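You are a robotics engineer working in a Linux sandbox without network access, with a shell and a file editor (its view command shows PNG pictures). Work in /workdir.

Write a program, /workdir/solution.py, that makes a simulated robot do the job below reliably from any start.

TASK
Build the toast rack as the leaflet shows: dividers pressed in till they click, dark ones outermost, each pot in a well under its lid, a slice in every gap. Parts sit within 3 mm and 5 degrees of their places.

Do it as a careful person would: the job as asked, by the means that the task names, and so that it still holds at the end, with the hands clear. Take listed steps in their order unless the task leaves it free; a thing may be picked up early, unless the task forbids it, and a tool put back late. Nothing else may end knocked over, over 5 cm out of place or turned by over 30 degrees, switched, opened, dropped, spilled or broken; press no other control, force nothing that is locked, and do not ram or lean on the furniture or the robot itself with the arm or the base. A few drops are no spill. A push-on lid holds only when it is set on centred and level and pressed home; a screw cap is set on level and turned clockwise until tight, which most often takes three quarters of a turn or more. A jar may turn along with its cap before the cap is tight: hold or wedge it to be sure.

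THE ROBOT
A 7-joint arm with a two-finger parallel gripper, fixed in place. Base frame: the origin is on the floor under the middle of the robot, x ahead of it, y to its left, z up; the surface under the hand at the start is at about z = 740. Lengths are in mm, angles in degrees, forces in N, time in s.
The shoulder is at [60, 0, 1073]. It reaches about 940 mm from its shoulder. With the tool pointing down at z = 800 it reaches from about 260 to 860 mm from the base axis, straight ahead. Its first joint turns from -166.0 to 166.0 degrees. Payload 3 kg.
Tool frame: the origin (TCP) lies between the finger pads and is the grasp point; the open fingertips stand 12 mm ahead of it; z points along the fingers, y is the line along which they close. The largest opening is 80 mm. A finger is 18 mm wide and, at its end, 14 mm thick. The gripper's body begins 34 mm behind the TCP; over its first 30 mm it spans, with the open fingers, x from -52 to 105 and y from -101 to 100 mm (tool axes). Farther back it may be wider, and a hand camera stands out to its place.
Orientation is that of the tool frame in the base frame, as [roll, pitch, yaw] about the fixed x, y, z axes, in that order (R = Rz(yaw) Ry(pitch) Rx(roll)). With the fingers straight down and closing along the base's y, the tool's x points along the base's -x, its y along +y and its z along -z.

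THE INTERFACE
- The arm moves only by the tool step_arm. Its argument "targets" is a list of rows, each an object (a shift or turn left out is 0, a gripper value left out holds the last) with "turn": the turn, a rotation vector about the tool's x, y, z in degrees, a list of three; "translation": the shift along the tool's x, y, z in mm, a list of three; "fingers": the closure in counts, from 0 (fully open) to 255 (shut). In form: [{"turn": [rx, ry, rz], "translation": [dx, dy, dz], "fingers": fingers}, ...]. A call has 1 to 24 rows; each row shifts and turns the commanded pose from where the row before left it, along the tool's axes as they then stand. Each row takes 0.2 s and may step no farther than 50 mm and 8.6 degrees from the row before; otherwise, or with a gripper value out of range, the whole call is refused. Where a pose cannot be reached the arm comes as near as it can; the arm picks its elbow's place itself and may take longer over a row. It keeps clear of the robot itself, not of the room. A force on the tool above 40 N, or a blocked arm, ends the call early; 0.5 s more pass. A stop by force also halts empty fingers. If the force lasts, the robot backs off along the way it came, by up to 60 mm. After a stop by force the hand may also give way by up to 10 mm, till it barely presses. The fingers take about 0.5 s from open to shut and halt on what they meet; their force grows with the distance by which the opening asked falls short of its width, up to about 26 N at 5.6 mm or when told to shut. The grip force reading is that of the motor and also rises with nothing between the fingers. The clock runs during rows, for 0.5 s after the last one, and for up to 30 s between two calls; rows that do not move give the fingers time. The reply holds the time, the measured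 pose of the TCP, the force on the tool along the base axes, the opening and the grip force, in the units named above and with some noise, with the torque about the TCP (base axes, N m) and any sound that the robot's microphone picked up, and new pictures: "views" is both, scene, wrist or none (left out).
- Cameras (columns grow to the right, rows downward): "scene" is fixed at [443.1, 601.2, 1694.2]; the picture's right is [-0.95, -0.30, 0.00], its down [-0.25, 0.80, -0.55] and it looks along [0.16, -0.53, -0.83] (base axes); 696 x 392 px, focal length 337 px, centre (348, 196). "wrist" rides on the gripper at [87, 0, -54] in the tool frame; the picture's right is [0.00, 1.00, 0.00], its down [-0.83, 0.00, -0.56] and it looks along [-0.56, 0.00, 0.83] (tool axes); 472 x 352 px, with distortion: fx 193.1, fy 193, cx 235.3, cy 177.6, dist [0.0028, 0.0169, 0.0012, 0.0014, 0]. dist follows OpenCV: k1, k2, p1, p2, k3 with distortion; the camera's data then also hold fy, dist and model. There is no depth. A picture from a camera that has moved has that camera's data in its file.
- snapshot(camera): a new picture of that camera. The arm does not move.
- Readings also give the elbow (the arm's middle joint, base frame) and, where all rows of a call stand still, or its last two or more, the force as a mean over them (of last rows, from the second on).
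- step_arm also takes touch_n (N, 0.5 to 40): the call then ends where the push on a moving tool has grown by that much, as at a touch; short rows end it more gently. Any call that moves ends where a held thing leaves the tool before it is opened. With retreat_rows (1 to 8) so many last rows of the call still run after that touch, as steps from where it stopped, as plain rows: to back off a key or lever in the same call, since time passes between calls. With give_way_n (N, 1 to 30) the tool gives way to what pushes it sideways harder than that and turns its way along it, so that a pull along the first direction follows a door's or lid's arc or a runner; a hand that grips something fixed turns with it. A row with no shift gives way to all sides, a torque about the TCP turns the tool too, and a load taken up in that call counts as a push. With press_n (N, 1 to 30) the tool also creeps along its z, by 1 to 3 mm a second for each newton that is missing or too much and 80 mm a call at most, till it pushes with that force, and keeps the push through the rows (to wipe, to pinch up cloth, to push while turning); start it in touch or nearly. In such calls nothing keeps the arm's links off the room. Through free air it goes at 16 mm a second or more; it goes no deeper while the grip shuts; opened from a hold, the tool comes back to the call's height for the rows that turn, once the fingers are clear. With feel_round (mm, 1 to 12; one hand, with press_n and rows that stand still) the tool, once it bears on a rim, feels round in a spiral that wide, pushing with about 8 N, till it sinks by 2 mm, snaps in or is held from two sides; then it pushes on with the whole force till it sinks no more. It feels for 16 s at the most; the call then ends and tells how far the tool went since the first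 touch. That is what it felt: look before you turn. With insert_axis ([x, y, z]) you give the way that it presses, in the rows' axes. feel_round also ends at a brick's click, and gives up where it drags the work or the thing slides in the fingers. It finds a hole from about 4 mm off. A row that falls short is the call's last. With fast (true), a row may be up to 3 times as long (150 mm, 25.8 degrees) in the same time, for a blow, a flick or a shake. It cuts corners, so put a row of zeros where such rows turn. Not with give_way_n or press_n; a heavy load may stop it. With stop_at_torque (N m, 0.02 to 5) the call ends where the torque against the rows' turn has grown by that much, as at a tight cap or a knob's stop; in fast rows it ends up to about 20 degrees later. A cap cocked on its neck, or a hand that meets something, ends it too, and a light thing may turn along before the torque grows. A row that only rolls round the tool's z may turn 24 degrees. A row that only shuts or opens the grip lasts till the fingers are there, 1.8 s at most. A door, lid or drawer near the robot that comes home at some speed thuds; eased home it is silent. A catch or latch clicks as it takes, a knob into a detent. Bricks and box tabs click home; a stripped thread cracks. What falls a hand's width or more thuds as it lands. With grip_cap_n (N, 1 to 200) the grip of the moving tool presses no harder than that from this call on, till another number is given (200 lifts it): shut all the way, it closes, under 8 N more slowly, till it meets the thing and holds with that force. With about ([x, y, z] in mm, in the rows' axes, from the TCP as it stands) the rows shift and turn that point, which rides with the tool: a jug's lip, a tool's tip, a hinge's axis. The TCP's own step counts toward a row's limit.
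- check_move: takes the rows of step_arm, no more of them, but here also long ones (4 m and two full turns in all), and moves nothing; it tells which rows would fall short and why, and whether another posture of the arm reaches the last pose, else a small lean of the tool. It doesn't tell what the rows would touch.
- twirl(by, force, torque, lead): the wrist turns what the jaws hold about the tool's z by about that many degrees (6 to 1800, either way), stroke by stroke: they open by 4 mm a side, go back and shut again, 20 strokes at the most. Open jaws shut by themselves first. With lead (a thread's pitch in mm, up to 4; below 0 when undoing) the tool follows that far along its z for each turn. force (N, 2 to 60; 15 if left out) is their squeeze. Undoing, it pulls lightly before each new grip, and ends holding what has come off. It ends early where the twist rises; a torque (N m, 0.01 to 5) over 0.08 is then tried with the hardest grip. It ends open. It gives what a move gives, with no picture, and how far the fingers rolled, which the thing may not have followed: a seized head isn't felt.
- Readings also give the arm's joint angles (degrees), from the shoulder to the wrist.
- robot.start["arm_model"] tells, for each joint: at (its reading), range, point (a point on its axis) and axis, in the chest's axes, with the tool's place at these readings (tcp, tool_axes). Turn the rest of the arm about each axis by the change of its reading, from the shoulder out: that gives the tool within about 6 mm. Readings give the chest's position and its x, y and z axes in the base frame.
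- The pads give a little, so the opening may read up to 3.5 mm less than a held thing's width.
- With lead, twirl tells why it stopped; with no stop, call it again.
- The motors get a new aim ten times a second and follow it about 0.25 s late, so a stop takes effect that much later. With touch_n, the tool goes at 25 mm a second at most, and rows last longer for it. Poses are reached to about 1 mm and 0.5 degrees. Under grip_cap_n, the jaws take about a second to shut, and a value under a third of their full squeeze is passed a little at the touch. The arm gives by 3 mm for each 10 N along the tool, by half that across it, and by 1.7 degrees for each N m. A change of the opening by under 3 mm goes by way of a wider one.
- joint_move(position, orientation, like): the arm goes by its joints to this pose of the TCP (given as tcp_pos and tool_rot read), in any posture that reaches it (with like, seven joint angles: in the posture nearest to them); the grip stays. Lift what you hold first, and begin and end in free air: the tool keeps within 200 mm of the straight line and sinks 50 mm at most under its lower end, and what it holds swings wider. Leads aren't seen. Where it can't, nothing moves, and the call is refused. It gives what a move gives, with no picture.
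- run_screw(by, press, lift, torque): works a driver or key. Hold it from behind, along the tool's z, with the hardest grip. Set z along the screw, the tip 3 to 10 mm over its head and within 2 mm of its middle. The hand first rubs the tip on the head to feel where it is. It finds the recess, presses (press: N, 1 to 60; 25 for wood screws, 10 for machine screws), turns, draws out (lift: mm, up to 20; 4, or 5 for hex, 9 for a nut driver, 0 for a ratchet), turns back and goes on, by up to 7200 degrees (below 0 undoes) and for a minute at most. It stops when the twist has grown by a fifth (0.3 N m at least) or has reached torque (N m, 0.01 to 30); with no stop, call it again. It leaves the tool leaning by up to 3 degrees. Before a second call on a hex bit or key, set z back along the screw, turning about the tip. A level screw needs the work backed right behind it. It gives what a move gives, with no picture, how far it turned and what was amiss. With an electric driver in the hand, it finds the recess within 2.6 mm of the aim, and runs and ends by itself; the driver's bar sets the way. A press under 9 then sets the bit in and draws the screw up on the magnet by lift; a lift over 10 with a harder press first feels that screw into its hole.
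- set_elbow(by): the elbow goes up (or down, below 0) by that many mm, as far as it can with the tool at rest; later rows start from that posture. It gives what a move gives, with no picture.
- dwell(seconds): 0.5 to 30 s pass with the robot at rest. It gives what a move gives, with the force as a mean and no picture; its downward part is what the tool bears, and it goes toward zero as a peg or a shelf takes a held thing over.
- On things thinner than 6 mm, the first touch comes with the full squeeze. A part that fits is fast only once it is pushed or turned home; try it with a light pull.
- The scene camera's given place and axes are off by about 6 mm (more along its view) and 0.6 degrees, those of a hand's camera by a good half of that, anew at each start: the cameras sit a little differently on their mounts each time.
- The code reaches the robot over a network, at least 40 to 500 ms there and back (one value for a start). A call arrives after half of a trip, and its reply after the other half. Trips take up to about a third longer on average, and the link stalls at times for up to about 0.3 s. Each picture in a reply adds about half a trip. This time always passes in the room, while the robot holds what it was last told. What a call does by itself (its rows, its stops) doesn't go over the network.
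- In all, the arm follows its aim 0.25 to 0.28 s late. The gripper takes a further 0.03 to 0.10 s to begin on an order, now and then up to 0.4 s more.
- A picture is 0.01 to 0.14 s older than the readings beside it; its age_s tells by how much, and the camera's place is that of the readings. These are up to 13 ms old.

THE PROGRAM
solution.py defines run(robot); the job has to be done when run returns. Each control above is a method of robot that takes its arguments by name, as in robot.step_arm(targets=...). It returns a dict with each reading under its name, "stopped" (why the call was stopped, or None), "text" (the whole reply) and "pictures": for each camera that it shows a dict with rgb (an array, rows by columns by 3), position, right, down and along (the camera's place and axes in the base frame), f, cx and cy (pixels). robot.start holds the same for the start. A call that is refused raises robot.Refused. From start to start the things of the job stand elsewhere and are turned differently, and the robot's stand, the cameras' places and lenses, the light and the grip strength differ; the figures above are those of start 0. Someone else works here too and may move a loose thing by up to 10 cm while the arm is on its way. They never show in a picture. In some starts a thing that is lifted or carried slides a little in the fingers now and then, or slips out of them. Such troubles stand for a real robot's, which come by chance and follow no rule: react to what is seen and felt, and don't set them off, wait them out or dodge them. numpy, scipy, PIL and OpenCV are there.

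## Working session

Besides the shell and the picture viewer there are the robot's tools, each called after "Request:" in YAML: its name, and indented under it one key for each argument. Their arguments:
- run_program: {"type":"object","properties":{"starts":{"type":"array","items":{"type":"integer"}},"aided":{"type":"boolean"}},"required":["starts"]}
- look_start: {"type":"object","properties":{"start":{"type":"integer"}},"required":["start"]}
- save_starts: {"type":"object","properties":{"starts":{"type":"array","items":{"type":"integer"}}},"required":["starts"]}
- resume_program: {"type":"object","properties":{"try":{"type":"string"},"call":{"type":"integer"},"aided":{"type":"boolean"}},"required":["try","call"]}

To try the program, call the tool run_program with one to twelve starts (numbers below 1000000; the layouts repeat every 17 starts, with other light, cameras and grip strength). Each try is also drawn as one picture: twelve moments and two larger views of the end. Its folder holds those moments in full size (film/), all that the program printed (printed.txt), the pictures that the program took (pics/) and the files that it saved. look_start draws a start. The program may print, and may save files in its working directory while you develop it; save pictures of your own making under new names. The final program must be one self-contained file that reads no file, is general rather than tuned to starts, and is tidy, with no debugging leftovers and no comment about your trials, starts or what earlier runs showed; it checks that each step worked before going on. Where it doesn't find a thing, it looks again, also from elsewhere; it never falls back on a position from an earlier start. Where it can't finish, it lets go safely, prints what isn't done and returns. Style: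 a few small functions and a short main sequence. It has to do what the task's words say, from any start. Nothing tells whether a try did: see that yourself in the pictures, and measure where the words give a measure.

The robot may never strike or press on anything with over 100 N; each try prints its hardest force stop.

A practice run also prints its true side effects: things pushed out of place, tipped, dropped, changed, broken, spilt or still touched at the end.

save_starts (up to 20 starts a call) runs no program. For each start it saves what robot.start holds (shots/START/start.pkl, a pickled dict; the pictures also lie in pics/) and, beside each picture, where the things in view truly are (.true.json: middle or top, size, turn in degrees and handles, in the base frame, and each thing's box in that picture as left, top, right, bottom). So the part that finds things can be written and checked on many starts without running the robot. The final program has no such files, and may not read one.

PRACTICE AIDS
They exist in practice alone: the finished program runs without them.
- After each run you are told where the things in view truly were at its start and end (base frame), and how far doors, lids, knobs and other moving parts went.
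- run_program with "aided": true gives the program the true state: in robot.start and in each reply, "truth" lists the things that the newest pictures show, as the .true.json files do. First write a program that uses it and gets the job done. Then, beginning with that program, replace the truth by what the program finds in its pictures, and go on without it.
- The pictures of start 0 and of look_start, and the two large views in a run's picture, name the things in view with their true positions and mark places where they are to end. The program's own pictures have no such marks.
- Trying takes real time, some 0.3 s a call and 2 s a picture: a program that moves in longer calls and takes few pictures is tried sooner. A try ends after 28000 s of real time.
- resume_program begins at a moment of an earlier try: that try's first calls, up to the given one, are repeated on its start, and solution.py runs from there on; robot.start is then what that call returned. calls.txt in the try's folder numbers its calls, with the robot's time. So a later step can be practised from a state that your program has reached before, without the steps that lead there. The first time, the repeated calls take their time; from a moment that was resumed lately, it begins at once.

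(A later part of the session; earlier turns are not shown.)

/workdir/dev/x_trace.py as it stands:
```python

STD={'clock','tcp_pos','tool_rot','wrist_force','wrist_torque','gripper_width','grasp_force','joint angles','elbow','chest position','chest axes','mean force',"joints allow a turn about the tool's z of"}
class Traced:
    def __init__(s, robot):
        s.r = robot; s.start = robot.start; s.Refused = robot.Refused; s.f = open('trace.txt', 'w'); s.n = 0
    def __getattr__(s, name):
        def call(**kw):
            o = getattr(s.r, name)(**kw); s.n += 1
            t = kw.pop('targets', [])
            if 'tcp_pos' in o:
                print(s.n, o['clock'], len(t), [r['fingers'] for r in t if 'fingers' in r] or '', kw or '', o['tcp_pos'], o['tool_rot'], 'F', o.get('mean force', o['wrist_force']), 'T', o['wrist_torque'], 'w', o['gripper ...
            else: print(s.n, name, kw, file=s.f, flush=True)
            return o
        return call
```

```bash
cd /workdir/dev && cat p_look.py p_job.py
```

```text
# ---------------------------------------------------------------- looking

def look(scene, target, heading, lean, distance):
    """A picture of the target, from as near to the wished direction as the arm can come."""
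    changes = lattice(range(-90, 91, 10), np.arange(-35, 36, 5) - lean, (0, 40, 80, 120))
    poses = np.array([shift(*target) @ hand_down(heading + h, lean + l) @ shift(*-CAMERA_IN_TOOL - (distance + d) * SIGHT_IN_TOOL)
                      for h, l, d in changes])
    free = (headroom(poses, scene.hand_points(), scene.ground(15)) > 18) & (poses[:, 2, 3] > SAFE_Z - 15)
    costs = np.where(free, abs(changes) @ [0.1, 0.2, 0.03] + scene.arm.strain(poses) / 2, np.inf)
    if np.isinf(costs.min()):
        return []
    travel(scene, poses[costs.argmin()])
    return [scene.picture()]


def look_round(scene, target, sides=THREE_SIDES):
    scene.arm.rise()
    if not scene.arm.held_width:
        scene.arm.set_fingers(80)
    heading = scene.arm.heading(target) + RANDOM.uniform(-12, 12)
    return [view for side, *rest in sides for view in look(scene, target, heading + side, *rest)] or [scene.picture()]


def sweep(scene, number):
    """Pictures of the whole table; each number takes them from other places."""
    radius, height, lean, offset = ((570, 350, 14, 0), (690, 300, 14, 12), (480, 330, 26, -8))[number % 3]
    views = []
    for side in (-60, -30, 0, 30, 60):
        travel(scene, scene.arm.polar(scene.heading + offset + side, radius, TABLE_Z + height) @ hand_down(0, lean))
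        views.append(scene.picture())
    return views


def judge(scene, thing, pose, views, slack):
    """Fits the thing near a pose, with a slack along and about the room's axes; gives the score and the pose."""
    centre, solids = shift(*carry(pose, thing.kind.shape.middle)), scene.solids(thing)
    shape = scene.shape_of(thing).at(between(centre, pose))
    fitted = fit(shape, centre, views, solids, slack)
    return scorer(seen_from_above(shape), thing.colour, views, solids, 1)(fitted[None])[0], fitted @ between(centre, pose)


def confirm(scene, thing, views, tolerance=5.5):
    """Tells whether the pictures show the thing where it is thought to be, and follows the base as it creeps."""
    score, pose = judge(scene, thing, thing.pose, views, NUDGE)
    there = score > GLIMPSED and np.linalg.norm(carry(pose, thing.kind.shape.middle) - thing.middle) < tolerance
    if there and thing is scene.base:
        thing.place = thing.place @ share_of(between(thing.pose, pose), 0.4)
    return there


def find_holder(scene, holder, views):
    """Finds the base, the comb or the toast's board, along with the parts in it."""
    shape, solids = seen_from_above(scene.shape_of(holder)), scene.solids(holder)
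    floor, top = TABLE_Z - holder.kind.shape.points[:, 2].min(), 0.85 * shape.points[:, 2].max()
    slips = np.array([shift(x, y) @ turn(z=z) for x, y, z in lattice((-8, 0, 8), places(5), (0,) if holder.known else (0, 180))])
    for attempt in range(3):
        if attempt:
            views += sweep(scene, attempt)
        if holder.known:
            guesses = holder.pose @ np.vstack([[UPRIGHT], jitter([50, 50, 0, 0, 0, 15], 8000)])
        else:
            spots = likely_spots(holder.colour, views, floor + top, 140, 8000, near(scene.arm.polar(scene.heading, 500, 0)[:3, 3], 650))
            guesses = spun(spots, [shift(z=-top)])
        pose = search(shape, holder.colour, guesses, views, solids, FLAT)[1]
        score, pose = search(shape, holder.colour, pose @ slips, views, solids, FLAT)
        if score > HOLDER_SEEN:
            holder.place = pose
            return
    raise Trouble(f"the {holder} is not to be seen")


def doubter(scene, part, views):
    """A function that marks down poses that are sunk in, afloat, high up, off the table or on a pot that shows open."""
    skin, solids = part.kind.shape.skin, scene.solids(part)
    below, beside = relief(solids, -3), relief(solids, 3)
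    mouths = [near(pot.middle, 18) for pot in scene.pots
              if pot is not part and pot.known and hollowness(pot.pose, views) > 0.15]

    def doubt(poses):
        height = headroom(poses, skin, lambda _: TABLE_Z)
        in_a_hole = part.kind.depth * ramp(poses[:, 2, 2], 0.88, 0.94)
        off_ground = np.max([-height, -headroom(poses, skin, below) - in_a_hole, headroom(poses, skin, beside)], axis=0)
        middles = poses[:, :3] @ np.append(part.kind.shape.middle, 1)
        astray = 0.3 * ~scene.on_table(middles) + sum(mouth(middles) for mouth in mouths)
        as_before = ramp((poses * part.pose)[:, :3, :3].sum((1, 2)), 2.6, 2.8) if part.known else 0
        return 0.5 * ramp(off_ground, 2, 27) + 0.2 * ramp(height, 30, 50) + astray - 0.06 * as_before

    return doubt


def spot(scene, part, views, prior):
    """The likeliest pose of a part that may lie any way up, and its score."""
    shape, skin, solids = part.kind.shape, part.kind.shape.skin, scene.solids(part)
    below, doubt = relief(solids, -3), doubter(scene, part, views)
    tilts = [*jitter([0, 0, 0, 18, 18, 0], 50), *[UPRIGHT] * 50]
    attitudes = [tilt @ fall @ shift(*-shape.middle) for fall in part.kind.falls for tilt in tilts]
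    count = 6000 if part.kind.spins is ROUND else 30000
    guesses = spun(likely_spots(part.colour, views, TABLE_Z + 22, np.ptp(skin[:, 0]), count, prior), attitudes)
    guesses[:, 2, 3] -= headroom(guesses, skin, below)
    pose = search(shape, part.colour, guesses, views, solids, FREE, doubt)[1]
    twins = [pose @ shift(*shape.middle) @ turn(y=y) @ turn(z=z) @ shift(*-shape.middle) for y in ROUND for z in (0, 180)]
    twins += [part.pose] * 4 if part.known else []
    score, pose = search(shape, part.colour, np.array(twins), views, solids, FREE, doubt)
    if part.kind is POT:
        pose = max(pose, pose @ shift(z=48) @ turn(y=180), key=lambda pot: hollowness(pot, views))
    return score, levelled(shape, pose, below)


def examine(scene, part, views):
    """Places the part as close pictures of its supposed place show it; gives the score."""
    seat, middle = scene.base.pose @ part.seat, part.kind.shape.middle
    score, pose = spot(scene, part, views, near(part.middle, 70))
    seat_score, at_seat = judge(scene, part, seat, views, FREE)
    seat_score -= doubter(scene, part, views)(at_seat[None])[0]
    if (seat_score > max(score - 0.15, SEATED_SEEN) and at_seat[2, 2] > np.cos(np.radians(5))
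            and np.linalg.norm(carry(at_seat, middle) - carry(seat, middle)) < part.kind.tolerance):
        part.place, part.holder = part.seat, scene.base
        return 1.0
    part.place, part.holder = pose, None
    return score


def find(scene, part):
    """Looks where the part was last known, then wherever else something like it shows, until it shows clearly."""
    views, tried, best = [], [], (0, None)
    for attempt in range(6):
        tried.append(near(part.middle, 30))
        close = look_round(scene, part.middle * [1, 1, 0] + (TABLE_Z + 30) * UP)
        score = examine(scene, part, close)
        best = max(best, (score, part.place), key=lambda found: found[0])
        if best[0] > part.kind.clear - 0.03 * attempt:
            part.place = best[1]
            return
        views += close + (sweep(scene, attempt // 2) if attempt % 2 else [])
        part.place = spot(scene, part, views, lambda cells: scene.on_table(cells) * (1 - np.max([t(cells) for t in tried], 0)))[1]
    raise Missing(f"the {part} is not to be seen")


# ---------------------------------------------------------------- the survey

def calibrate_on_base(scene, views):
    """Finds the camera's true mount and its white from the marble, and the base's exact place."""
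    base = scene.base
    pose, scene.mount = calibrate(BASE.shape, base.pose, views, [])
    base.place = min(pose, pose @ turn(z=180), key=lambda p: abs(scene.arm.posture(p @ hand_down(0))[2] - 15))
    marble = carry(pose, lattice((-50, -40, 40, 50), range(-170, 171, 10), [0]))
    scene.white[:] = np.percentile(colours_at(marble, views), 75, axis=0)


def assign_seats(scene):
    """Dark dividers go outermost. Parts nearest to the base go first, to the seats farthest from them."""
    base = scene.base
    for row in scene.dividers, scene.slices:
        row.sort(key=lambda part: (part.colour == "dark", np.linalg.norm(part.middle - base.middle)))
    for group, offsets in (scene.dividers[:5], places(5)), (scene.dividers[5:], places(7)[::6]), (scene.slices, places(6)):
        nearest_first = sorted(offsets, key=lambda y: np.linalg.norm(carry(base.pose, [0, y, 0]) - group[0].middle))
        for part, y in zip(group, reversed(nearest_first)):
            part.seat = shift(y=y)


def survey(scene):
    scene.arm.set_fingers(80)
    views = sweep(scene, 0)
    scene.white[:] = brightest_white(views)
    find_holder(scene, scene.base, views)
    of_base = look_round(scene, scene.base.pose[:3, 3], ALL_ROUND)
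    calibrate_on_base(scene, views + of_base)
    scene.table = table_outline(views)
    for row in scene.board, scene.comb:
        find_holder(scene, row, views)
    guesses = scene.arm.polar(scene.heading, 820, TABLE_Z) @ jitter([100, 200, 0, 0, 0, 12], 15000)
    scene.leaflet.place = search(LEAFLET.shape, "white", guesses, views + [scene.overview] * 3, scene.solids(), FLAT)[1]
    for row in scene.board, scene.comb:
        shape = scene.shape_of(row)
        tops = carry(row.pose, lattice([0], (-70, 0, 70), [shape.points[:, 2].max()]))
        close = [view for top in tops for view in look(scene, top, scene.arm.heading(row.pose[:3, 3]), 15, 200)]
        twins = row.pose @ np.array([shift(x) @ turn(z=z) for x in (-8, -4, 0, 4, 8) for z in (0, 180)])
        pose = search(seen_from_above(shape), row.colour, twins, close, scene.solids(row), FLAT)[1]
        row.place = fit(shape, pose, close, scene.solids(row), FLAT, (5, 3, 2, 2))
    for divider in sorted(scene.dividers, key=lambda part: np.median(colours_at(carry(part.pose, DIVIDER_CREST), close)))[:2]:
        divider.colour = "dark"
    assign_seats(scene)
    for part in scene.pots + scene.lids:
        score, part.place = spot(scene, part, views + of_base + close, scene.on_table)
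        if score < part.kind.clear - 0.1:
            with suppress(Missing):
                find(scene, part)


# ---------------------------------------------------------------- planning

def hand_costs(scene, part, tools, openings):
    """How awkward or tight each tool pose is at the part; infinite where the hand does not fit."""
    costs = (scene.arm.strain(tools) + scene.arm.strain(shift(z=55) @ tools)) / 2 + 12 * (1 + tools[..., 2, 2])
    for margin, penalty, with_fingers in (7.5, np.inf, False), (-1.5, np.inf, True), (1.5, 3, True), (7.5, 2, True):
        ground = scene.ground(margin, part)
        for opening in set(openings):
            chosen = np.isfinite(costs) & np.equal(openings, opening)
            gaps = headroom(tools[chosen], finger_points(opening) if with_fingers else HAND_BODY, ground)
            costs[chosen] += np.where(gaps < (0.5 if with_fingers else 2.5), penalty, 0)
    return costs


def grip_costs(scene, part, poses, rolls=UPRIGHT):
    """A table over the part's poses and its grips: the tool poses and their costs."""
    grips = part.kind.grips
    tools = (poses[:, None] @ np.array([grip.pose for grip in grips]) @ rolls).reshape(-1, len(grips), 4, 4)
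    return tools, hand_costs(scene, part, tools, [grip.opening for grip in grips]) + [grip.cost / 2 for grip in grips]


def resting_places(scene, part):
    """Poses on free parts of the table where the part may be set down for a new grip, and their costs."""
    grounds, spots = [scene.ground(margin, part) for margin in (40, 70, 100, 130)], []
    for radius in (440, 520, 600):
        ring = np.array([scene.arm.polar(scene.heading + side, radius, TABLE_Z)[:3, 3] for side in range(-70, 71, 3)])
        crowding = sum(ground(ring) > TABLE_Z + 1 for ground in grounds) + 6 * ramp(inside(scene.table, ring), 130, 30)
        best = np.argmin(crowding + np.linalg.norm(ring - part.middle, axis=1) / 500)
        spots.append((ring[best], crowding[best] ** 3))
    options = list(product(spots, ROUND, part.kind.rests))
    poses = np.array([shift(*spot) @ turn(z=z) @ rest @ shift(*-part.kind.shape.middle) for (spot, _), z, (rest, _) in options])
    poses[:, 2, 3] -= headroom(poses, part.kind.shape.skin, lambda _: TABLE_Z)
    return poses, np.array([REGRIP_COST + crowding + risk for (_, crowding), _, (_, risk) in options])


def plan(scene, part):
    """The first move on the cheapest way to the seat: the grip, the tool's pose and the part's goal, or None."""
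    kind, leaning = part.kind, abs(part.pose[2, :3]).max() < 0.999
    rolls = np.array([0, -12, 12, -24, 24] if leaning else [0])
    spins = np.array([turn(z=z) for z in kind.spins])
    picks, taking = grip_costs(scene, part, part.pose @ spins, np.array([[[turn(x=roll)]] for roll in rolls]))
    taking += np.repeat(abs(rolls) / 2, len(spins))[:, None]
    goals = scene.base.pose @ part.seat @ spins
    slants = [np.degrees(np.arccos(-grip.pose[2, 2])) * 0.4 if grip.width == kind.grips[0].width else np.inf for grip in kind.grips]
    placing = seating = grip_costs(scene, part, goals)[1] + slants
    if (taking.min(0) + seating.min(0)).min() > REGRIP_COST:
        rests, stops = resting_places(scene, part)
        goals, resting = np.vstack([goals, rests]), grip_costs(scene, part, rests)[1]
        for _ in range(3):
            placing = np.vstack([seating, resting + (stops + (resting + placing.min(0)).min(1))[:, None]])
    costs = taking.min(0) + placing.min(0)
    best = costs.argmin()
    if np.isfinite(costs[best]):
        return kind.grips[best], picks[taking[:, best].argmin(), best], goals[placing[:, best].argmin()]
    return None


# ---------------------------------------------------------------- handling

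def clear_of(part, tool):
    """The tool pose drawn back, upward along the fingers' faces, until the fingertips are over the part."""
    back = unit(UP - tool[2, 1] * tool[:3, 1])
    height = ((carry(part.pose, part.kind.shape.skin) - tool[:3, 3]) @ back).max()
    return shift(*back * (height + 32)) @ tool


def pick_up(scene, part, grip, tool, wary):
    arm = scene.arm
    arm.set_fingers(grip.opening)
    travel(scene, clear_of(part, tool))
    if wary and not confirm(scene, part, [scene.picture()]):
        raise Trouble("it is not where it was")
    arm.settle(clear_of(part, tool), 1.2)
    if not arm.move(tool, step=5, touch_n=4) and np.linalg.norm(between(tool, arm.pose)[:3, 3]) > 3:
        raise Trouble("the fingers met something on the way down")
    arm.settle(tool, 1.0)
    arm.set_fingers(0, grip_cap_n=part.kind.squeeze)
    if abs(arm.opening + 1 - grip.width) > 4.5:
        arm.set_fingers(grip.opening)
        raise Trouble("the fingers did not close on it")
    part.place, part.holder = shift(*between(arm.pose, tool)[:3, 3] * [1, 0, 1]) @ np.linalg.inv(grip.pose), arm
    arm.held_width = arm.opening


def check_hold(scene, part, view):
    """Corrects the part's place in the hand if the picture shows that it has slid. A plate's height is left to touch."""
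    is_round = part.kind.spins is ROUND
    slack = (0.3, 0.3, 5, 0.3, 3, 0.3) if is_round else (3, 0.3, 5, 0.3, 0, 0.3)
    seen = fit(part.kind.shape.at(part.place), scene.arm.pose, [view], scene.solids(part), slack) @ part.place
    slide = between(part.pose, seen) if is_round else shift(between(part.pose, seen)[0, 3])
    if np.linalg.norm(slide[:3, 3]) > (2.5 if is_round else 2):
        part.place = part.place @ slide


def bring(scene, part, goal):
    """Carries the part to a little over its goal; gives a picture from there."""
    travel(scene, shift(z=part.kind.depth + 18) @ goal @ np.linalg.inv(part.place), low_way)
    view = scene.picture()
    check_hold(scene, part, view)
    return view


def hold_at(arm, part, pose):
    tool = pose @ np.linalg.inv(part.place)
    arm.move(tool, step=10)
    arm.settle(tool, 0.6, part.place[:3, 3])


def enter(scene, part, seat):
    """Feels for the seat's mouth round where the pictures put it; tells whether the part went in."""
    arm, clicks = scene.arm, scene.arm.clicks
    for x, y in (0, 0), (2, 0), (-2, 0), (0, 2), (0, -2), (4, 0), (-4, 0):
        hold_at(arm, part, scene.base.pose @ seat @ shift(x, y, part.kind.depth + 3))
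        if arm.lift(-7.5, step=1.5, rest=3, touch_n=12) and arm.push < 5.5 or arm.clicks > clicks:
            return True
        early = between(scene.base.pose @ seat, part.pose)[2, 3] - part.kind.depth
        part.place = part.place @ shift(z=-early * (early > 2))
        arm.move(shift(z=4) @ arm.pose)
    return False


def insert(scene, part, seat):
    """Sets the held part into its seat; tells whether it went down far enough."""
    arm, base = scene.arm, scene.base
    if not (confirm(scene, base, [bring(scene, part, base.pose @ seat)]) and enter(scene, part, seat)):
        find_holder(scene, base, look_round(scene, base.middle))
        bring(scene, part, base.pose @ seat)
        if not enter(scene, part, seat):
            raise Trouble("it does not go in")
    home = (base.pose @ seat @ np.linalg.inv(part.place))[2, 3]
    if part.kind is SLICE and arm.lift(home + 9 - arm.aim[2, 3], step=5, touch_n=4):
        hold_at(arm, part, base.pose @ seat @ shift(z=9))
    if part.kind in (DIVIDER, LID):
        arm.relax()
        arm.lift(home - 4 - arm.aim[2, 3], step=2, rest=3, touch_n=15)
        arm.move(arm.pose)
        arm.relax()
    else:
        arm.lift(home - 8 - arm.aim[2, 3], step=1, touch_n=2.5)
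    return arm.pose[2, 3] - home < part.kind.depth / 2


def set_down(scene, part, goal):
    bring(scene, part, goal)
    hold_at(scene.arm, part, shift(z=9) @ goal)
    scene.arm.lift(-16, step=1, touch_n=2)


def release(scene, part, opening):
    part.place, part.holder = part.pose, None
    scene.arm.set_fingers(opening)
    scene.arm.move(clear_of(part, scene.arm.aim), step=12, rest=1)


def press(scene, point, tool, force):
    """Sets the shut fingertips on a point from above and pushes."""
    scene.arm.set_fingers(0, grip_cap_n=25)
    travel(scene, moved_to(tool, point + 27 * UP))
    scene.arm.lift(-35, step=2, touch_n=force)


def click_home(scene):
    """Presses the dividers in the base, the newest first, until a click has been heard for each."""
    seated = [divider for divider in scene.dividers if divider.holder is scene.base]
    for divider in reversed(seated):
        if scene.arm.clicks < len(seated):
            press(scene, carry(divider.pose, DIVIDER_CREST).mean(0), divider.pose @ hand_down(0), 18)
    scene.arm.clicks = len(seated)


def drag(scene, part):
    """Slides a part that cannot be gripped where it lies into the open, under the shut fingertips."""
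    skin, below, round_about = carry(part.pose, part.kind.shape.skin), scene.ground(-1.5, part), scene.ground(22, part)
    start = np.append(part.middle[:2], relief(part.kind.shape.at(part.pose).solids, 9)(part.middle))
    tools, options = np.array([shift(*start + 12 * UP) @ hand_down(heading) for heading in ROUND]), []
    for heading, length in product(ROUND, (40, 70, 100, 140)):
        slides = np.linspace(0, length, 12)[:, None] * turn(z=heading)[:3, 0]
        trail = skin + slides[:, None]
        climb = max(0, (below(trail) - trail[..., 2]).max())
        slides[:, 2] = np.linspace(0, min(0, below(trail[-1]).max() + 12 - start[2]), 12)
        costs = hand_costs(scene, part, np.array([shift(*slide) @ tools for slide in slides[::11]]), [0]).sum(0)
        cost = costs.min() + 3 * climb + length / 30 + 10 * (np.ptp(round_about(trail[-1])) > 1)
        options.append((cost + 50 * ramp(inside(scene.table, trail[-1]).min(), 60, 0), tools[costs.argmin()], slides[-1]))
    cost, tool, slide = min(options, key=lambda option: option[0] + RANDOM.uniform(0, 3))
    if np.isinf(cost):
        raise Trouble("the hand cannot get at it")
    press(scene, start, tool, 3)
    scene.arm.move(shift(*slide[:2]) @ scene.arm.aim, step=6, press_n=5)
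    part.place, part.holder = shift(*slide[:2]) @ part.pose, None


def advance(scene, part, wary):
    """Takes the part to its seat, or one move nearer to that."""
    move = plan(scene, part)
    if not move:
        drag(scene, part)
        return
    grip, tool, goal = move
    pick_up(scene, part, grip, tool, wary)
    seat = between(scene.base.pose, goal)
    if not np.allclose(seat[:3, 3], part.seat[:3, 3], atol=1):
        set_down(scene, part, goal)
        release(scene, part, grip.opening)
        return
    deep_enough = insert(scene, part, seat)
    release(scene, part, grip.opening)
    part.place, part.holder, views = part.seat, scene.base, [scene.picture()]
    if not (deep_enough and confirm(scene, part, views, part.kind.tolerance)):
        part.place, part.holder = part.pose, None
    confirm(scene, scene.base, views)


def let_go(scene, part):
    """Ends a move that went wrong: what is still held is set down on whatever is below."""
    arm = scene.arm
    with suppress(Trouble):
        if arm.held_width:
            arm.lift(TABLE_Z - arm.aim[2, 3], step=5, touch_n=3)
            release(scene, part, arm.opening + 9)
    if part.holder is arm:
        part.place, part.holder = part.pose, None
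    arm.rise()


def install(scene, part):
    """Works on a part until it sits in the base, looking afresh after every move and every mishap."""
    mishaps = 0
    for _ in range(16):
        try:
            if part.holder and mishaps:
                find_holder(scene, part.holder, look_round(scene, part.middle))
            if not part.holder or mishaps > 2:
                find(scene, part)
            if part.holder is not scene.base:
                advance(scene, part, wary=mishaps % 2 == 0)
            if part.holder is scene.base:
                if part.kind is not SLICE:
                    click_home(scene)
                return
        except Missing:
            raise
        except Trouble as trouble:
            print(f"{part}: {trouble}")
            mishaps += 1
            let_go(scene, part)
    raise Trouble(f"the {part} cannot be brought to its place")


def run(robot):
    scene = Scene(Arm(robot))
    try:
        survey(scene)
        for part in scene.parts:
            install(scene, part)
    except Trouble as trouble:
        print(trouble)
    scene.arm.lift(max(0, SAFE_Z + 80 - scene.arm.aim[2, 3]))
    left = [str(part) for part in scene.parts if part.holder is not scene.base]
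    print("Not in place: " + ", ".join(left) if left else "The toast rack is built.")
```

```bash
cd /workdir/dev && cat p_kit.py p_search.py && cat build.sh && cat lib2.py
```

```text
# ---------------------------------------------------------------- the kit

@dataclass
class Grip:
    """A tool pose in the frame of a part."""
    pose: np.ndarray
    width: float
    opening: float
    cost: float


@dataclass(eq=False)
class Kind:
    name: str
    shape: Shape
    depth: float = 0  # how far it enters its seat
    tolerance: float = 4.5  # how far off its seat it may look
    clear: float = 0.7  # the score from which it counts as found
    squeeze: float = 25
    spins: tuple = (0,)  # turns about z that leave it the same
    falls: tuple = ()  # attitudes in which it may be found
    rests: tuple = ()  # attitudes in which it may be set down for a new grip, each with its cost
    grips: tuple = ()

    def add_grips(self, width, opening, axes, points):
        """Grips from all round the y of the axes, at points given as x, y, z and cost."""
        skin = self.shape.skin
        for (*point, cost), heading, lean in product(points, (0, 180), range(-180, 180, 10)):
            pose = shift(*point) @ axes @ hand_down(heading, lean)
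            if carry(np.linalg.inv(pose), skin)[:, 2].min() > -31:
                self.grips += (Grip(pose, width, opening, cost),)


ROUND, UPRIGHT = tuple(range(0, 360, 15)), np.eye(4)

BASE = Kind("base", union(prism(oblong(120, 374), -26, 0), *(mouth(oblong(50, 8, y=y), 0) for y in places(7)),
                          *(mouth(arc(25.3, y=y), 0) for y in (-WELL_Y, WELL_Y))))
COMB = Kind("comb", union(prism(oblong(210, 260, x=-54.5), -24, -14), prism(oblong(90, 256), -14, 0)))
BOARD = Kind("board", union(prism(oblong(139, 250), -12, 0), *(prism(oblong(117, 17, y=y), 0, 23.5) for y in places(7))))
LEAFLET = Kind("leaflet", prism(oblong(4, 420, x=2), 0, 322).at(turn(y=35)))

DIVIDER = Kind("divider", union(plate(83, 83, 61.5, 11.5, 14, 29.5), prism(oblong(49, 7.5), -12, 0)),
               depth=12, clear=0.5, squeeze=200, falls=(UPRIGHT, *[turn(x=90), turn(x=-90)] * 3),
               rests=((turn(x=90), 0), (turn(x=-90), 0), (turn(y=-90), 10), (turn(y=90), 16)))
DIVIDER.add_grips(11.5, 22, UPRIGHT, [(0, 0, 50, 0), (-5, 0, 63, 8), (-25, 0, 48, 8), (22, 0, 43, 8),
                                      (-30, 0, 25, 12), (30, 0, 25, 12), (-42, 0, 20, 15), (42, 0, 20, 15), (0, 0, 8, 12)])
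DIVIDER.add_grips(73.5, 80, turn(x=90), [(-6, y, 24.75, abs(y) / 3) for y in (0, -5, 5, -8, 8, -10.2, 10.2, -13, 13)])
DIVIDER_CREST = lattice(range(-20, 11, 5), [0], [61.5])

SLICE = Kind("slice", plate(99, 104, 105, 14.5, 16, 16), depth=62, tolerance=2.2, clear=0.5, squeeze=20, spins=(0, 180),
             falls=(UPRIGHT, turn(x=90)), rests=((UPRIGHT, 0), (turn(y=-90), 10), (turn(y=90), 10)))
SLICE.add_grips(15.5, 23, UPRIGHT, [(0, 0, 95, 0), (0, 0, 104, 8), (-38, 0, 88, 10), (38, 0, 88, 10),
                                    (-42, 0, 50, 14), (42, 0, 50, 14)])

POT = Kind("pot", union(prism(arc(23.8), 0, 48), mouth(arc(20.7), 48)), depth=WELL_DEPTH, spins=ROUND,
           falls=(UPRIGHT, turn(y=90)), rests=((UPRIGHT, 0), (turn(y=90), 10), (turn(y=-90), 10)))
POT.add_grips(48, 68, UPRIGHT, [(0, 0, 45, 0), (0, 0, 36, 4), (0, 0, 24, 5), (0, 0, 10, 5), (8, 0, 36, 7), (8, 0, 20, 7)])
POT.add_grips(48, 56, UPRIGHT, [(0, 0, 45, 5), (0, 0, 36, 9), (8, 0, 36, 12)])
POT.add_grips(48, 62, turn(x=90), [(20, 0, 24, 10)])

LID = Kind("lid", union(prism(arc(24.8), 7.5, 10.5), prism(arc(8, angles=range(0, 360, 30)), 14.5, 27.5),
                        unseen(prism(arc(19), 0, 7.5))), depth=7, spins=ROUND,
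           falls=(UPRIGHT, UPRIGHT, turn(y=137), turn(y=180)),
           rests=((UPRIGHT, 0), (turn(y=25), 3), (turn(y=50), 8), (turn(y=137), 5)))
LID.add_grips(15.5, 36, UPRIGHT, [(0, 0, 27.5, 0)])
LID.grips = tuple(grip for grip in LID.grips if grip.pose[2, 2] < 0.1)
LID.add_grips(49.6, 64, UPRIGHT, [(0, 0, 9, 15), (7, 0, 9, 17), (0, 0, 3, 17)])


# ---------------------------------------------------------------- searching

def ramp(values, low, high):
    return np.clip((values - low) / (high - low), 0, 1)


def tint(view, colour):
    """How much each pixel looks like that material, from 0 to 1."""
    red, green, blue = cv2.split((cv2.GaussianBlur(view.rgb, (0, 0), 0.7) + 3) / view.white)
    warm, sunny = np.log(red / green), np.log(green / blue)
    light = ramp(sunny - 1.45 * warm, -0.025, 0.025) * ramp(sunny, 0.12, 0.2) * ramp(sunny, 0.7, 0.5) * ramp(red, 0.3, 0.45)
    dark = ramp(red, 0.56, 0.42) * ramp(sunny - warm, 0.1, 0) * ramp(warm - sunny, 0.4, 0.25)
    return {
        "white": ramp(np.hypot(warm, sunny), 0.25, 0.15) * ramp(red, 0.35, 0.5),
        "wood": ramp(warm, 0.08, 0.14) * ramp(warm, 0.46, 0.4) * ramp(red, 0.3, 0.4),
        "light": light, "dark": dark, "divider": np.maximum(light, dark),
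        "toast": ramp(red * (warm + sunny), 0.55, 0.75) * ramp(warm - 0.4 * sunny, 0, 0.08),
        "jam": ramp(warm - 1.2 * sunny, 0.15, 0.35),
        "honey": ramp(sunny - 1.8 * warm, 0.05, 0.3) * ramp(warm, 0, 0.1),
    }[colour]


def clue_maps(view, colour, blur):
    """Per pixel: the doubled direction of edges, the slope of the material's tint, and the tint."""
    logs = cv2.GaussianBlur(np.log(view.rgb + 15), (0, 0), 0.8)
    dy, dx = np.gradient(logs, axis=(0, 1))
    grain = np.dstack([(dx * dx - dy * dy).sum(2), (2 * dx * dy).sum(2)]) / ((dx * dx + dy * dy).sum(2) + 0.006)[..., None]
    material = tint(view, colour)
    slope = np.dstack(np.gradient(material)[::-1])
    return cv2.GaussianBlur(np.dstack([grain * (1 + blur / 4), slope * 2.5 * (0.5 + blur)]), (0, 0), blur), material


def skyline(view, solids):
    """Per pixel: how far below the camera things still show, for the fingers and the solids in the way."""
    depth = 1000 * view.clear
    for corners, _ in sorted(solids, key=lambda solid: solid[0][:, 2].max()):
        outline = view.pixels(corners)
        if np.abs(outline).max() < 5000:
            cv2.fillConvexPoly(depth, cv2.convexHull(np.int32(outline + 0.5)), view.eye[2] - corners[:, 2].max() + 5)
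    return cv2.erode(depth * view.clear, np.ones((3, 3)))


def scorer(shape, colour, views, solids, blur):
    """A function that tells for many poses of the shape how well each agrees with the pictures."""
    middle = np.append(shape.middle, 1)
    edges = shape.edges[RANDOM.permutation(len(shape.edges))[:int(700 / blur)]]
    maps = [(*clue_maps(view, colour, blur), skyline(view, solids)) for view in views]

    def scores(poses):
        total, count, expected = np.zeros((3, len(poses)))
        for view, (clues, material, depth) in zip(views, maps):
            shown, outline = facing(edges, np.einsum("kij,ki->kj", poses[:, :3, :3], view.eye - poses[:, :3, 3]))
            expected += shown.sum(1) / len(views)
            points = np.moveaxis(poses[:, :3] @ edges[:, 0].T, 1, 2)[shown]
            pixels = view.pixels(points)
            free = sample(depth, np.round(pixels)) > abs(view.eye[2] - points[:, 2])
            pose, edge = (index[free] for index in np.nonzero(shown))
            points, pixels, axes = points[free], pixels[free], poses[pose, :3, :3]
            nx, ny = view.across(points, np.einsum("nij,nj->ni", axes, edges[edge, 1, :3])).T
            ox, oy = (view.pixels(points + np.einsum("nij,nj->ni", axes, edges[:, 2:, :3].sum(1)[edge])) - pixels).T
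            cos, sin, gx, gy = sample(clues, pixels).T
            inward = -np.sign(nx * ox + ny * oy) * (nx * gx + ny * gy) * outline[pose, edge]
            filled = sample(material, 0.7 * pixels + 0.3 * view.pixels(poses[:, :3] @ middle)[pose]) - 1
            total += np.bincount(pose, cos * (nx * nx - ny * ny) + sin * 2 * nx * ny + inward + 0.5 * filled, len(poses))
            count += np.bincount(pose, minlength=len(poses))
        return total / (count + 0.12 * len(views) * expected)

    return lambda poses: np.concatenate([scores(poses[i:i + 2000]) for i in range(0, len(poses), 2000)])


def jitter(spread, count):
    """Random small motions."""
    steps = RANDOM.normal(size=(count, 6)) * spread
    poses = np.tile(np.eye(4), (count, 1, 1))
    poses[:, :3, :3], poses[:, :3, 3] = Rotation.from_rotvec(steps[:, 3:], degrees=True).as_matrix(), steps[:, :3]
    return poses


def search(shape, colour, guesses, views, solids, slack, doubt=lambda poses: 0):
    """Climbs from the best guesses, from coarse to fine; gives the best score and its pose."""
    middle, radius = shape.middle, np.linalg.norm(shape.points.std(0))
    for blur, keep, strides in ((4, 80, (10, 7, 5)), (2, 30, (5, 3, 2)), (1, 6, ())):
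        scores = scorer(shape, colour, views, solids, blur)
        guesses = guesses[np.argsort(doubt(guesses) - scores(guesses))[:keep]]
        for stride in strides:
            spread = stride * np.repeat([0.7, 40 / radius], 3) * np.sign(slack)
            moves = shift(*middle) @ np.vstack([[np.eye(4)], jitter(spread, 24)]) @ shift(*-middle)
            trials = np.concatenate(guesses[:, None] @ moves)
            best = (scores(trials) - doubt(trials)).reshape(-1, len(moves)).argmax(1)
            guesses = trials[np.arange(len(best)) * len(moves) + best]
    poses = np.array([fit(shape, pose, views, solids, slack, (3, 2, 2)) for pose in guesses])
    marks = scores(poses) - doubt(poses)
    return marks.max(), poses[marks.argmax()]


def plan_view(colour, views, height):
    """The share of that material on a level plane, cell by cell."""
    cells = lattice(*[np.arange(-1200, 1200, 5.0)] * 2, [height]).reshape(480, 480, 3)
    shown = sum(sample(np.dstack([tint(v, colour) * v.clear, v.clear]), v.pixels(cells)) for v in views)
    return cells, shown[..., 0] / (shown[..., 1] + 0.3)


def table_outline(views):
    cells, share = plan_view("wood", views, TABLE_Z)
    patches, _ = ndimage.label(ndimage.binary_opening(share > 0.6, iterations=4))
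    largest = patches == np.bincount(patches.ravel())[1:].argmax() + 1
    return ConvexHull(cells[largest][:, :2]).equations


def inside(outline, points):
    """How far the points lie inside a convex outline."""
    return -(points[..., :2] @ outline[:, :2].T + outline[:, 2]).max(-1)


def likely_spots(colour, views, height, size, count, prior):
    """Random places at that height, drawn where the pictures show a patch of that material and size."""
    cells, share = plan_view(colour, views, height)
    patch = cv2.GaussianBlur(share, (0, 0), size / 20) - cv2.GaussianBlur(share, (0, 0), size / 6)
    weight = ((np.maximum(patch, 0) ** 3 + 1e-4) * prior(cells)).ravel()
    return RANDOM.choice(cells.reshape(-1, 3), count, p=weight / weight.sum())


def spun(spots, attitudes):
    """Poses at the spots, each in one of the attitudes and turned at random about the vertical."""
    poses = jitter([2, 2, 0, 0, 0, 1000], len(spots)) @ RANDOM.choice(attitudes, len(spots))
    poses[:, :3, 3] += spots
    return poses


def brightest_white(views):
    colours = np.vstack([view.rgb[view.clear > 0][::7] for view in views])
    return np.median(colours[colours[:, 2] >= np.percentile(colours[:, 2], 96)], axis=0)


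def relief(solids, margin):
    """A function that gives the height of the tallest thing within the margin of points."""
    cell, corners = max(1.5, margin / 8), np.vstack([c[:, :2] for c, _ in solids] or [(0, 0)])
    origin = corners.min(0) - margin - 40
    heights = np.full(np.int32((corners.max(0) + margin + 40 - origin) / cell)[::-1], TABLE_Z, np.float32)
    for corners, planes in solids:
        outline = cv2.convexHull(np.int32(np.round((corners[:, :2] - origin) / cell)))
        x, y, width, length = cv2.boundingRect(outline)
        rows, columns = np.nonzero(cv2.fillConvexPoly(np.zeros((length, width), np.uint8), outline - [x, y], 1))
        roofs = planes[planes[:, 2] > 0.15]
        tops = -((np.transpose([columns + x, rows + y]) * cell + origin) @ roofs[:, :2].T + roofs[:, 3]) / roofs[:, 2]
        heights[rows + y, columns + x] = np.maximum(heights[rows + y, columns + x], tops.min(1).clip(max=corners[:, 2].max()))
    brush = cv2.getStructuringElement(cv2.MORPH_ELLIPSE, (2 * round(abs(margin) / cell) + 1,) * 2)
    heights = (cv2.dilate if margin > 0 else cv2.erode)(heights, brush)

    def height_at(points):
        index = np.int32((points[..., :2] - origin) / cell + 0.5).clip(0, np.subtract(heights.shape[::-1], 1))
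        return heights[index[..., 1], index[..., 0]]

    return height_at


def headroom(poses, points, height_at):
    """For each pose, how far its points stay above the relief."""
    gaps = [[]]
    for i in range(0, len(poses), 1000):
        placed = points @ poses[i:i + 1000, :3, :3].transpose(0, 2, 1) + poses[i:i + 1000, None, :3, 3]
        gaps.append((placed[..., 2] - height_at(placed)).min(1))
    return np.concatenate(gaps)


def hollowness(pot_pose, views):
    """Positive where the pictures show an open mouth at the pot's top: darker than the rim round it."""
    evidence = []
    for view in views:
        if unit(view.eye - carry(pot_pose, [0, 0, 48])) @ pot_pose[:3, 2] > 0.3:
            rim, core = (view.pixels(carry(pot_pose, np.insert(arc(r), 2, 47.5, axis=1))) for r in (22.3, 17))
            clear = sample(view.clear, rim) > 0.99
            evidence += list(np.log((sample(view.rgb, rim)[clear, 0] + 5) / (sample(view.rgb, core)[clear, 0] + 5)))
    return np.median(evidence) - 0.2 if evidence else 0.0


def colours_at(points, views):
    return np.vstack([sample(v.rgb, v.pixels(points))[sample(v.clear, v.pixels(points)) > 0.99] for v in views])


def near(centre, radius):
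    return lambda points: np.exp(-(np.linalg.norm(points[..., :2] - centre[:2], axis=-1) / radius) ** 4)


def seen_from_above(shape):
    """Leaves out the edges that a row of parts mostly hides from itself."""
    if len(shape.solids) < 4:
        return shape
    edges = shape.edges[shape.edges[:, 2:, 2].max(1) > 0.3]
    return Shape(edges[~hidden(edges[:, 0, :3], 300 * UP, shape.solids)], shape.solids)


def levelled(shape, pose, ground):
    """Stands a nearly level pose squarely on the ground, if that is flat."""
    axis = abs(pose[2, :3]).argmax()
    tilt = np.degrees(np.cross(pose[:3, axis] * np.sign(pose[2, axis]), UP))
    middle = carry(pose, shape.middle)
    level = shift(*middle) @ turn(*tilt) @ shift(*-middle) @ pose
    skin = carry(level, shape.skin)
    gap = (skin[:, 2] - ground(skin)).min()
    return shift(z=-gap) @ level if np.linalg.norm(tilt) < 9 and abs(gap) < 4 and np.ptp(ground(skin)) < 1 else pose
cd /workdir/dev; cat p_head.py p_shape.py p_kit.py p_view.py p_search.py p_arm.py p_scene.py p_look.py p_job.py > final.py
if [ "$1" = final ]; then cp final.py ../solution.py; else (cat final.py x_trace.py; echo "DROPS = ${1:-[]}; SEED = ${2:-0}; ONLY = ${3:-range(17)}"; cat x_dev.py x_quiet.py) > ../solution.py; fi; wc -l final.py
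import tools, pickle, glob, time, os, sys
from tools import runlog, load, montage, label
for f in ('p_head','p_shape','p_kit','p_view','p_search','p_arm','p_scene','p_look','p_job'):
    exec(compile(open(f'/workdir/dev/{f}.py').read(),f+'.py','exec'))
cv2.setNumThreads(1); np.set_printoptions(suppress=True,linewidth=200)
def draw(v,shapes,solids=[],s=2,crop=None):
    im=cv2.resize(np.uint8((v.rgb*(0.6+0.4*v.clear[...,None])*1.2).clip(0,255)),None,fx=s,fy=s,interpolation=cv2.INTER_CUBIC)
    for sh,c in zip(shapes,[(0,255,255),(255,0,255),(0,255,0),(255,255,0),(80,80,255)]*9):
        for p in v.pixels(visible_edges(sh,v,solids)[:,0,:3]): cv2.circle(im,tuple(np.int32(((p+.5)*s-.5)*16)),12,c,-1,cv2.LINE_AA,4)
    if crop:
        c=(v.pixels(shapes[0].points.mean(0))+.5)*s; im=cv2.getRectSubPix(im,(crop,crop) if np.isscalar(crop) else crop,(float(round(c[0])),float(round(c[1]))))
    return im
def tilt(P): return np.degrees(np.arccos(np.clip(P[2,2],-1,1)))
class Run:
    def __init__(s,name):
        s.d=name if name[0]=='/' else sorted(glob.glob(f'/workdir/runs/{name}*'))[0]; s.name=os.path.basename(s.d); s.L=runlog(s.d); s.E=pickle.load(open(s.d+'/ev.pkl','rb'))
    def view(s,n,sc):
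        l=s.L[n]; v=View(load(l['file']),l['tool'],l['opening'],sc.mount,sc.white); v.n=n; return v
    def at(s,n):
        e=s.E[n]; sc=Scene.__new__(Scene); a=sc.arm=Arm.__new__(Arm); vars(a).update(e['arm'])
        for k in('mount','white','table','heading'): setattr(sc,k,e[k])
        K={k.name:k for k in(BASE,COMB,BOARD,LEAFLET,DIVIDER,SLICE,POT,LID)}
        T=[Thing(K[t['kind']],t['colour'],t['place'],None,t['seat']) for t in e['things']]; sc.base,sc.leaflet,sc.comb,sc.board=T[:4]
        for t,x in zip(T,e['things']): t.holder=x['holder'] and getattr(sc,x['holder'])
        sc.dividers,sc.pots,sc.lids,sc.slices=T[4:11],T[11:13],T[13:15],T[15:]
        p=getattr(sc,e['part']) if isinstance(e['part'],str) else sc.parts[e['part']]
        return sc,p,[s.view(i,sc) for i in e['views']]
    def true(s,p,V,c=None):
        name={'divider': 'end divider' if p.colour == 'dark' else 'rack divider', 'slice': 'toast slice', 'pot': p.colour + ' pot', 'lid': p.colour + ' pot lid', 'base': 'marble base'}[p.kind.name]
        T=[t for v in V for t in s.L[v.n]['truth'] if t['name']==name]
        return min(T,key=lambda t:np.linalg.norm(t['centre']-(p.middle if c is None else c))) if T else None
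def runs(*a): return [d for x in a for d in sorted(glob.glob(f'/workdir/runs/{x}*'))]
```

```bash
cd /workdir/dev && cat p_shape.py && ls && cat ed.py && ls /workdir /workdir/* -d && sed -n 1,200p devtail.py 2>/dev/null | head -150
```

```text
# ---------------------------------------------------------------- shapes

@dataclass
class Shape:
    """Convex solids as (corners, planes), and samples of their edges.

    An edge sample holds a point, the tangent and the normals of the two faces that meet there.
    """
    edges: np.ndarray
    solids: list

    @property
    def points(self):
        return self.edges[:, 0, :3]

    @property
    def skin(self):
        """Enough points to tell whether the shape touches something."""
        points = np.vstack([corners for corners, _ in self.solids] + [self.points])
        return points[np.unique(points // 9, axis=0, return_index=True)[1]]

    @property
    def middle(self):
        corners = np.vstack([corners for corners, _ in self.solids])
        return (corners.min(0) + corners.max(0)) / 2

    def at(self, pose):
        back = np.linalg.inv(pose)
        return Shape(self.edges @ pose.T, [(carry(pose, c), planes @ back) for c, planes in self.solids])


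def union(*shapes):
    return Shape(np.concatenate([s.edges for s in shapes]), [solid for s in shapes for solid in s.solids])


def edge_samples(start, end, first_normal, second_normal):
    count = max(1, round(np.linalg.norm(end - start) / 5))
    return [[(*(start + (end - start) * (i + 0.5) / count), 1), (*unit(end - start), 0),
             (*first_normal, 0), (*second_normal, 0)] for i in range(count)]


def prism(outline, bottom, top):
    """The outline is convex and runs anticlockwise."""
    low, high = (np.insert(np.array(outline, float), 2, z, axis=1) for z in (bottom, top))
    sides = unit(np.cross(low - np.roll(low, 1, axis=0), UP))
    edges, planes = [], [(*UP, -top), (*-UP, bottom)]
    for i, side in enumerate(sides):
        edges += edge_samples(low[i - 1], low[i], side, -UP) + edge_samples(high[i - 1], high[i], side, UP)
        edges += edge_samples(low[i - 1], high[i - 1], sides[i - 1], side)
        planes.append((*side, -side @ low[i]))
    return Shape(np.array(edges), [(np.vstack([low, high]), np.array(planes))])


def mouth(outline, z):
    """The rim of a hole in a level face."""
    rim = np.insert(np.array(outline, float), 2, z, axis=1)
    return Shape(np.array([e for i in range(len(rim)) for e in edge_samples(rim[i - 1], rim[i], UP, UP)]), [])


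def unseen(shape):
    return Shape(shape.edges[:0], shape.solids)


def oblong(width, length, x=0.0, y=0.0):
    return [(x + i * width / 2, y + j * length / 2) for i, j in ((-1, -1), (1, -1), (1, 1), (-1, 1))]


def arc(radius, x=0.0, y=0.0, angles=range(0, 360, 12)):
    return [(x + radius * np.cos(a), y + radius * np.sin(a)) for a in np.radians(angles)]


def plate(foot, width, height, thickness, front_radius, back_radius):
    """An upright plate whose two top corners are rounded."""
    back = arc(back_radius, width / 2 - back_radius, height - back_radius, range(0, 91, 15))
    front = arc(front_radius, front_radius - width / 2, height - front_radius, range(90, 181, 30))
    return prism([(foot / 2, 0), *back, *front, (-foot / 2, 0)], -thickness / 2, thickness / 2).at(turn(x=90))


def places(count):
    return PITCH * (np.arange(count) - (count - 1) / 2)


def lattice(*axes):
    return np.stack(np.meshgrid(*axes), -1).reshape(-1, len(axes))
base0.py
build.sh
e1.py
ed.py
ev.py
final.py
leaf.pkl
lib.py
lib2.py
mounts.pkl
old_arm.py
p_arm.py
p_head.py
p_job.py
p_kit.py
p_look.py
p_scene.py
p_search.py
p_shape.py
p_view.py
par.sh
t1.py
t2.py
t3.py
t4.py
t5.py
t6.py
tools.py
u1.py
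u10.py
u2.py
u3.py
u4.py
u5.py
u6.py
u7.py
u8.py
u9.py
whites.pkl
x_aided.py
x_dev.py
x_hand.py
x_quiet.py
x_trace.py
def sub(f,*pairs):
    s=open('/workdir/dev/'+f).read()
    for a,b in zip(pairs[::2],pairs[1::2]):
        assert s.count(a)==1,(f,s.count(a),a[:70]); s=s.replace(a,b)
    open('/workdir/dev/'+f,'w').write(s)
def redef(f,text):
    import re
    s=open('/workdir/dev/'+f).read()
    for t in re.split(r'\n\n\n(?=def )',text.strip('\n')):
        name=re.match(r'def (\w+)',t)[1]; m=re.search(rf'^def {name}\(.*?(?=\n\n\n|\n*\Z)',s,re.S|re.M); assert m,name
        s=s[:m.start()]+t+s[m.end():]
    open('/workdir/dev/'+f,'w').write(s)
/workdir
/workdir/dev
/workdir/pics
/workdir/runs
/workdir/shots
/workdir/solution.py
/workdir/start0
```

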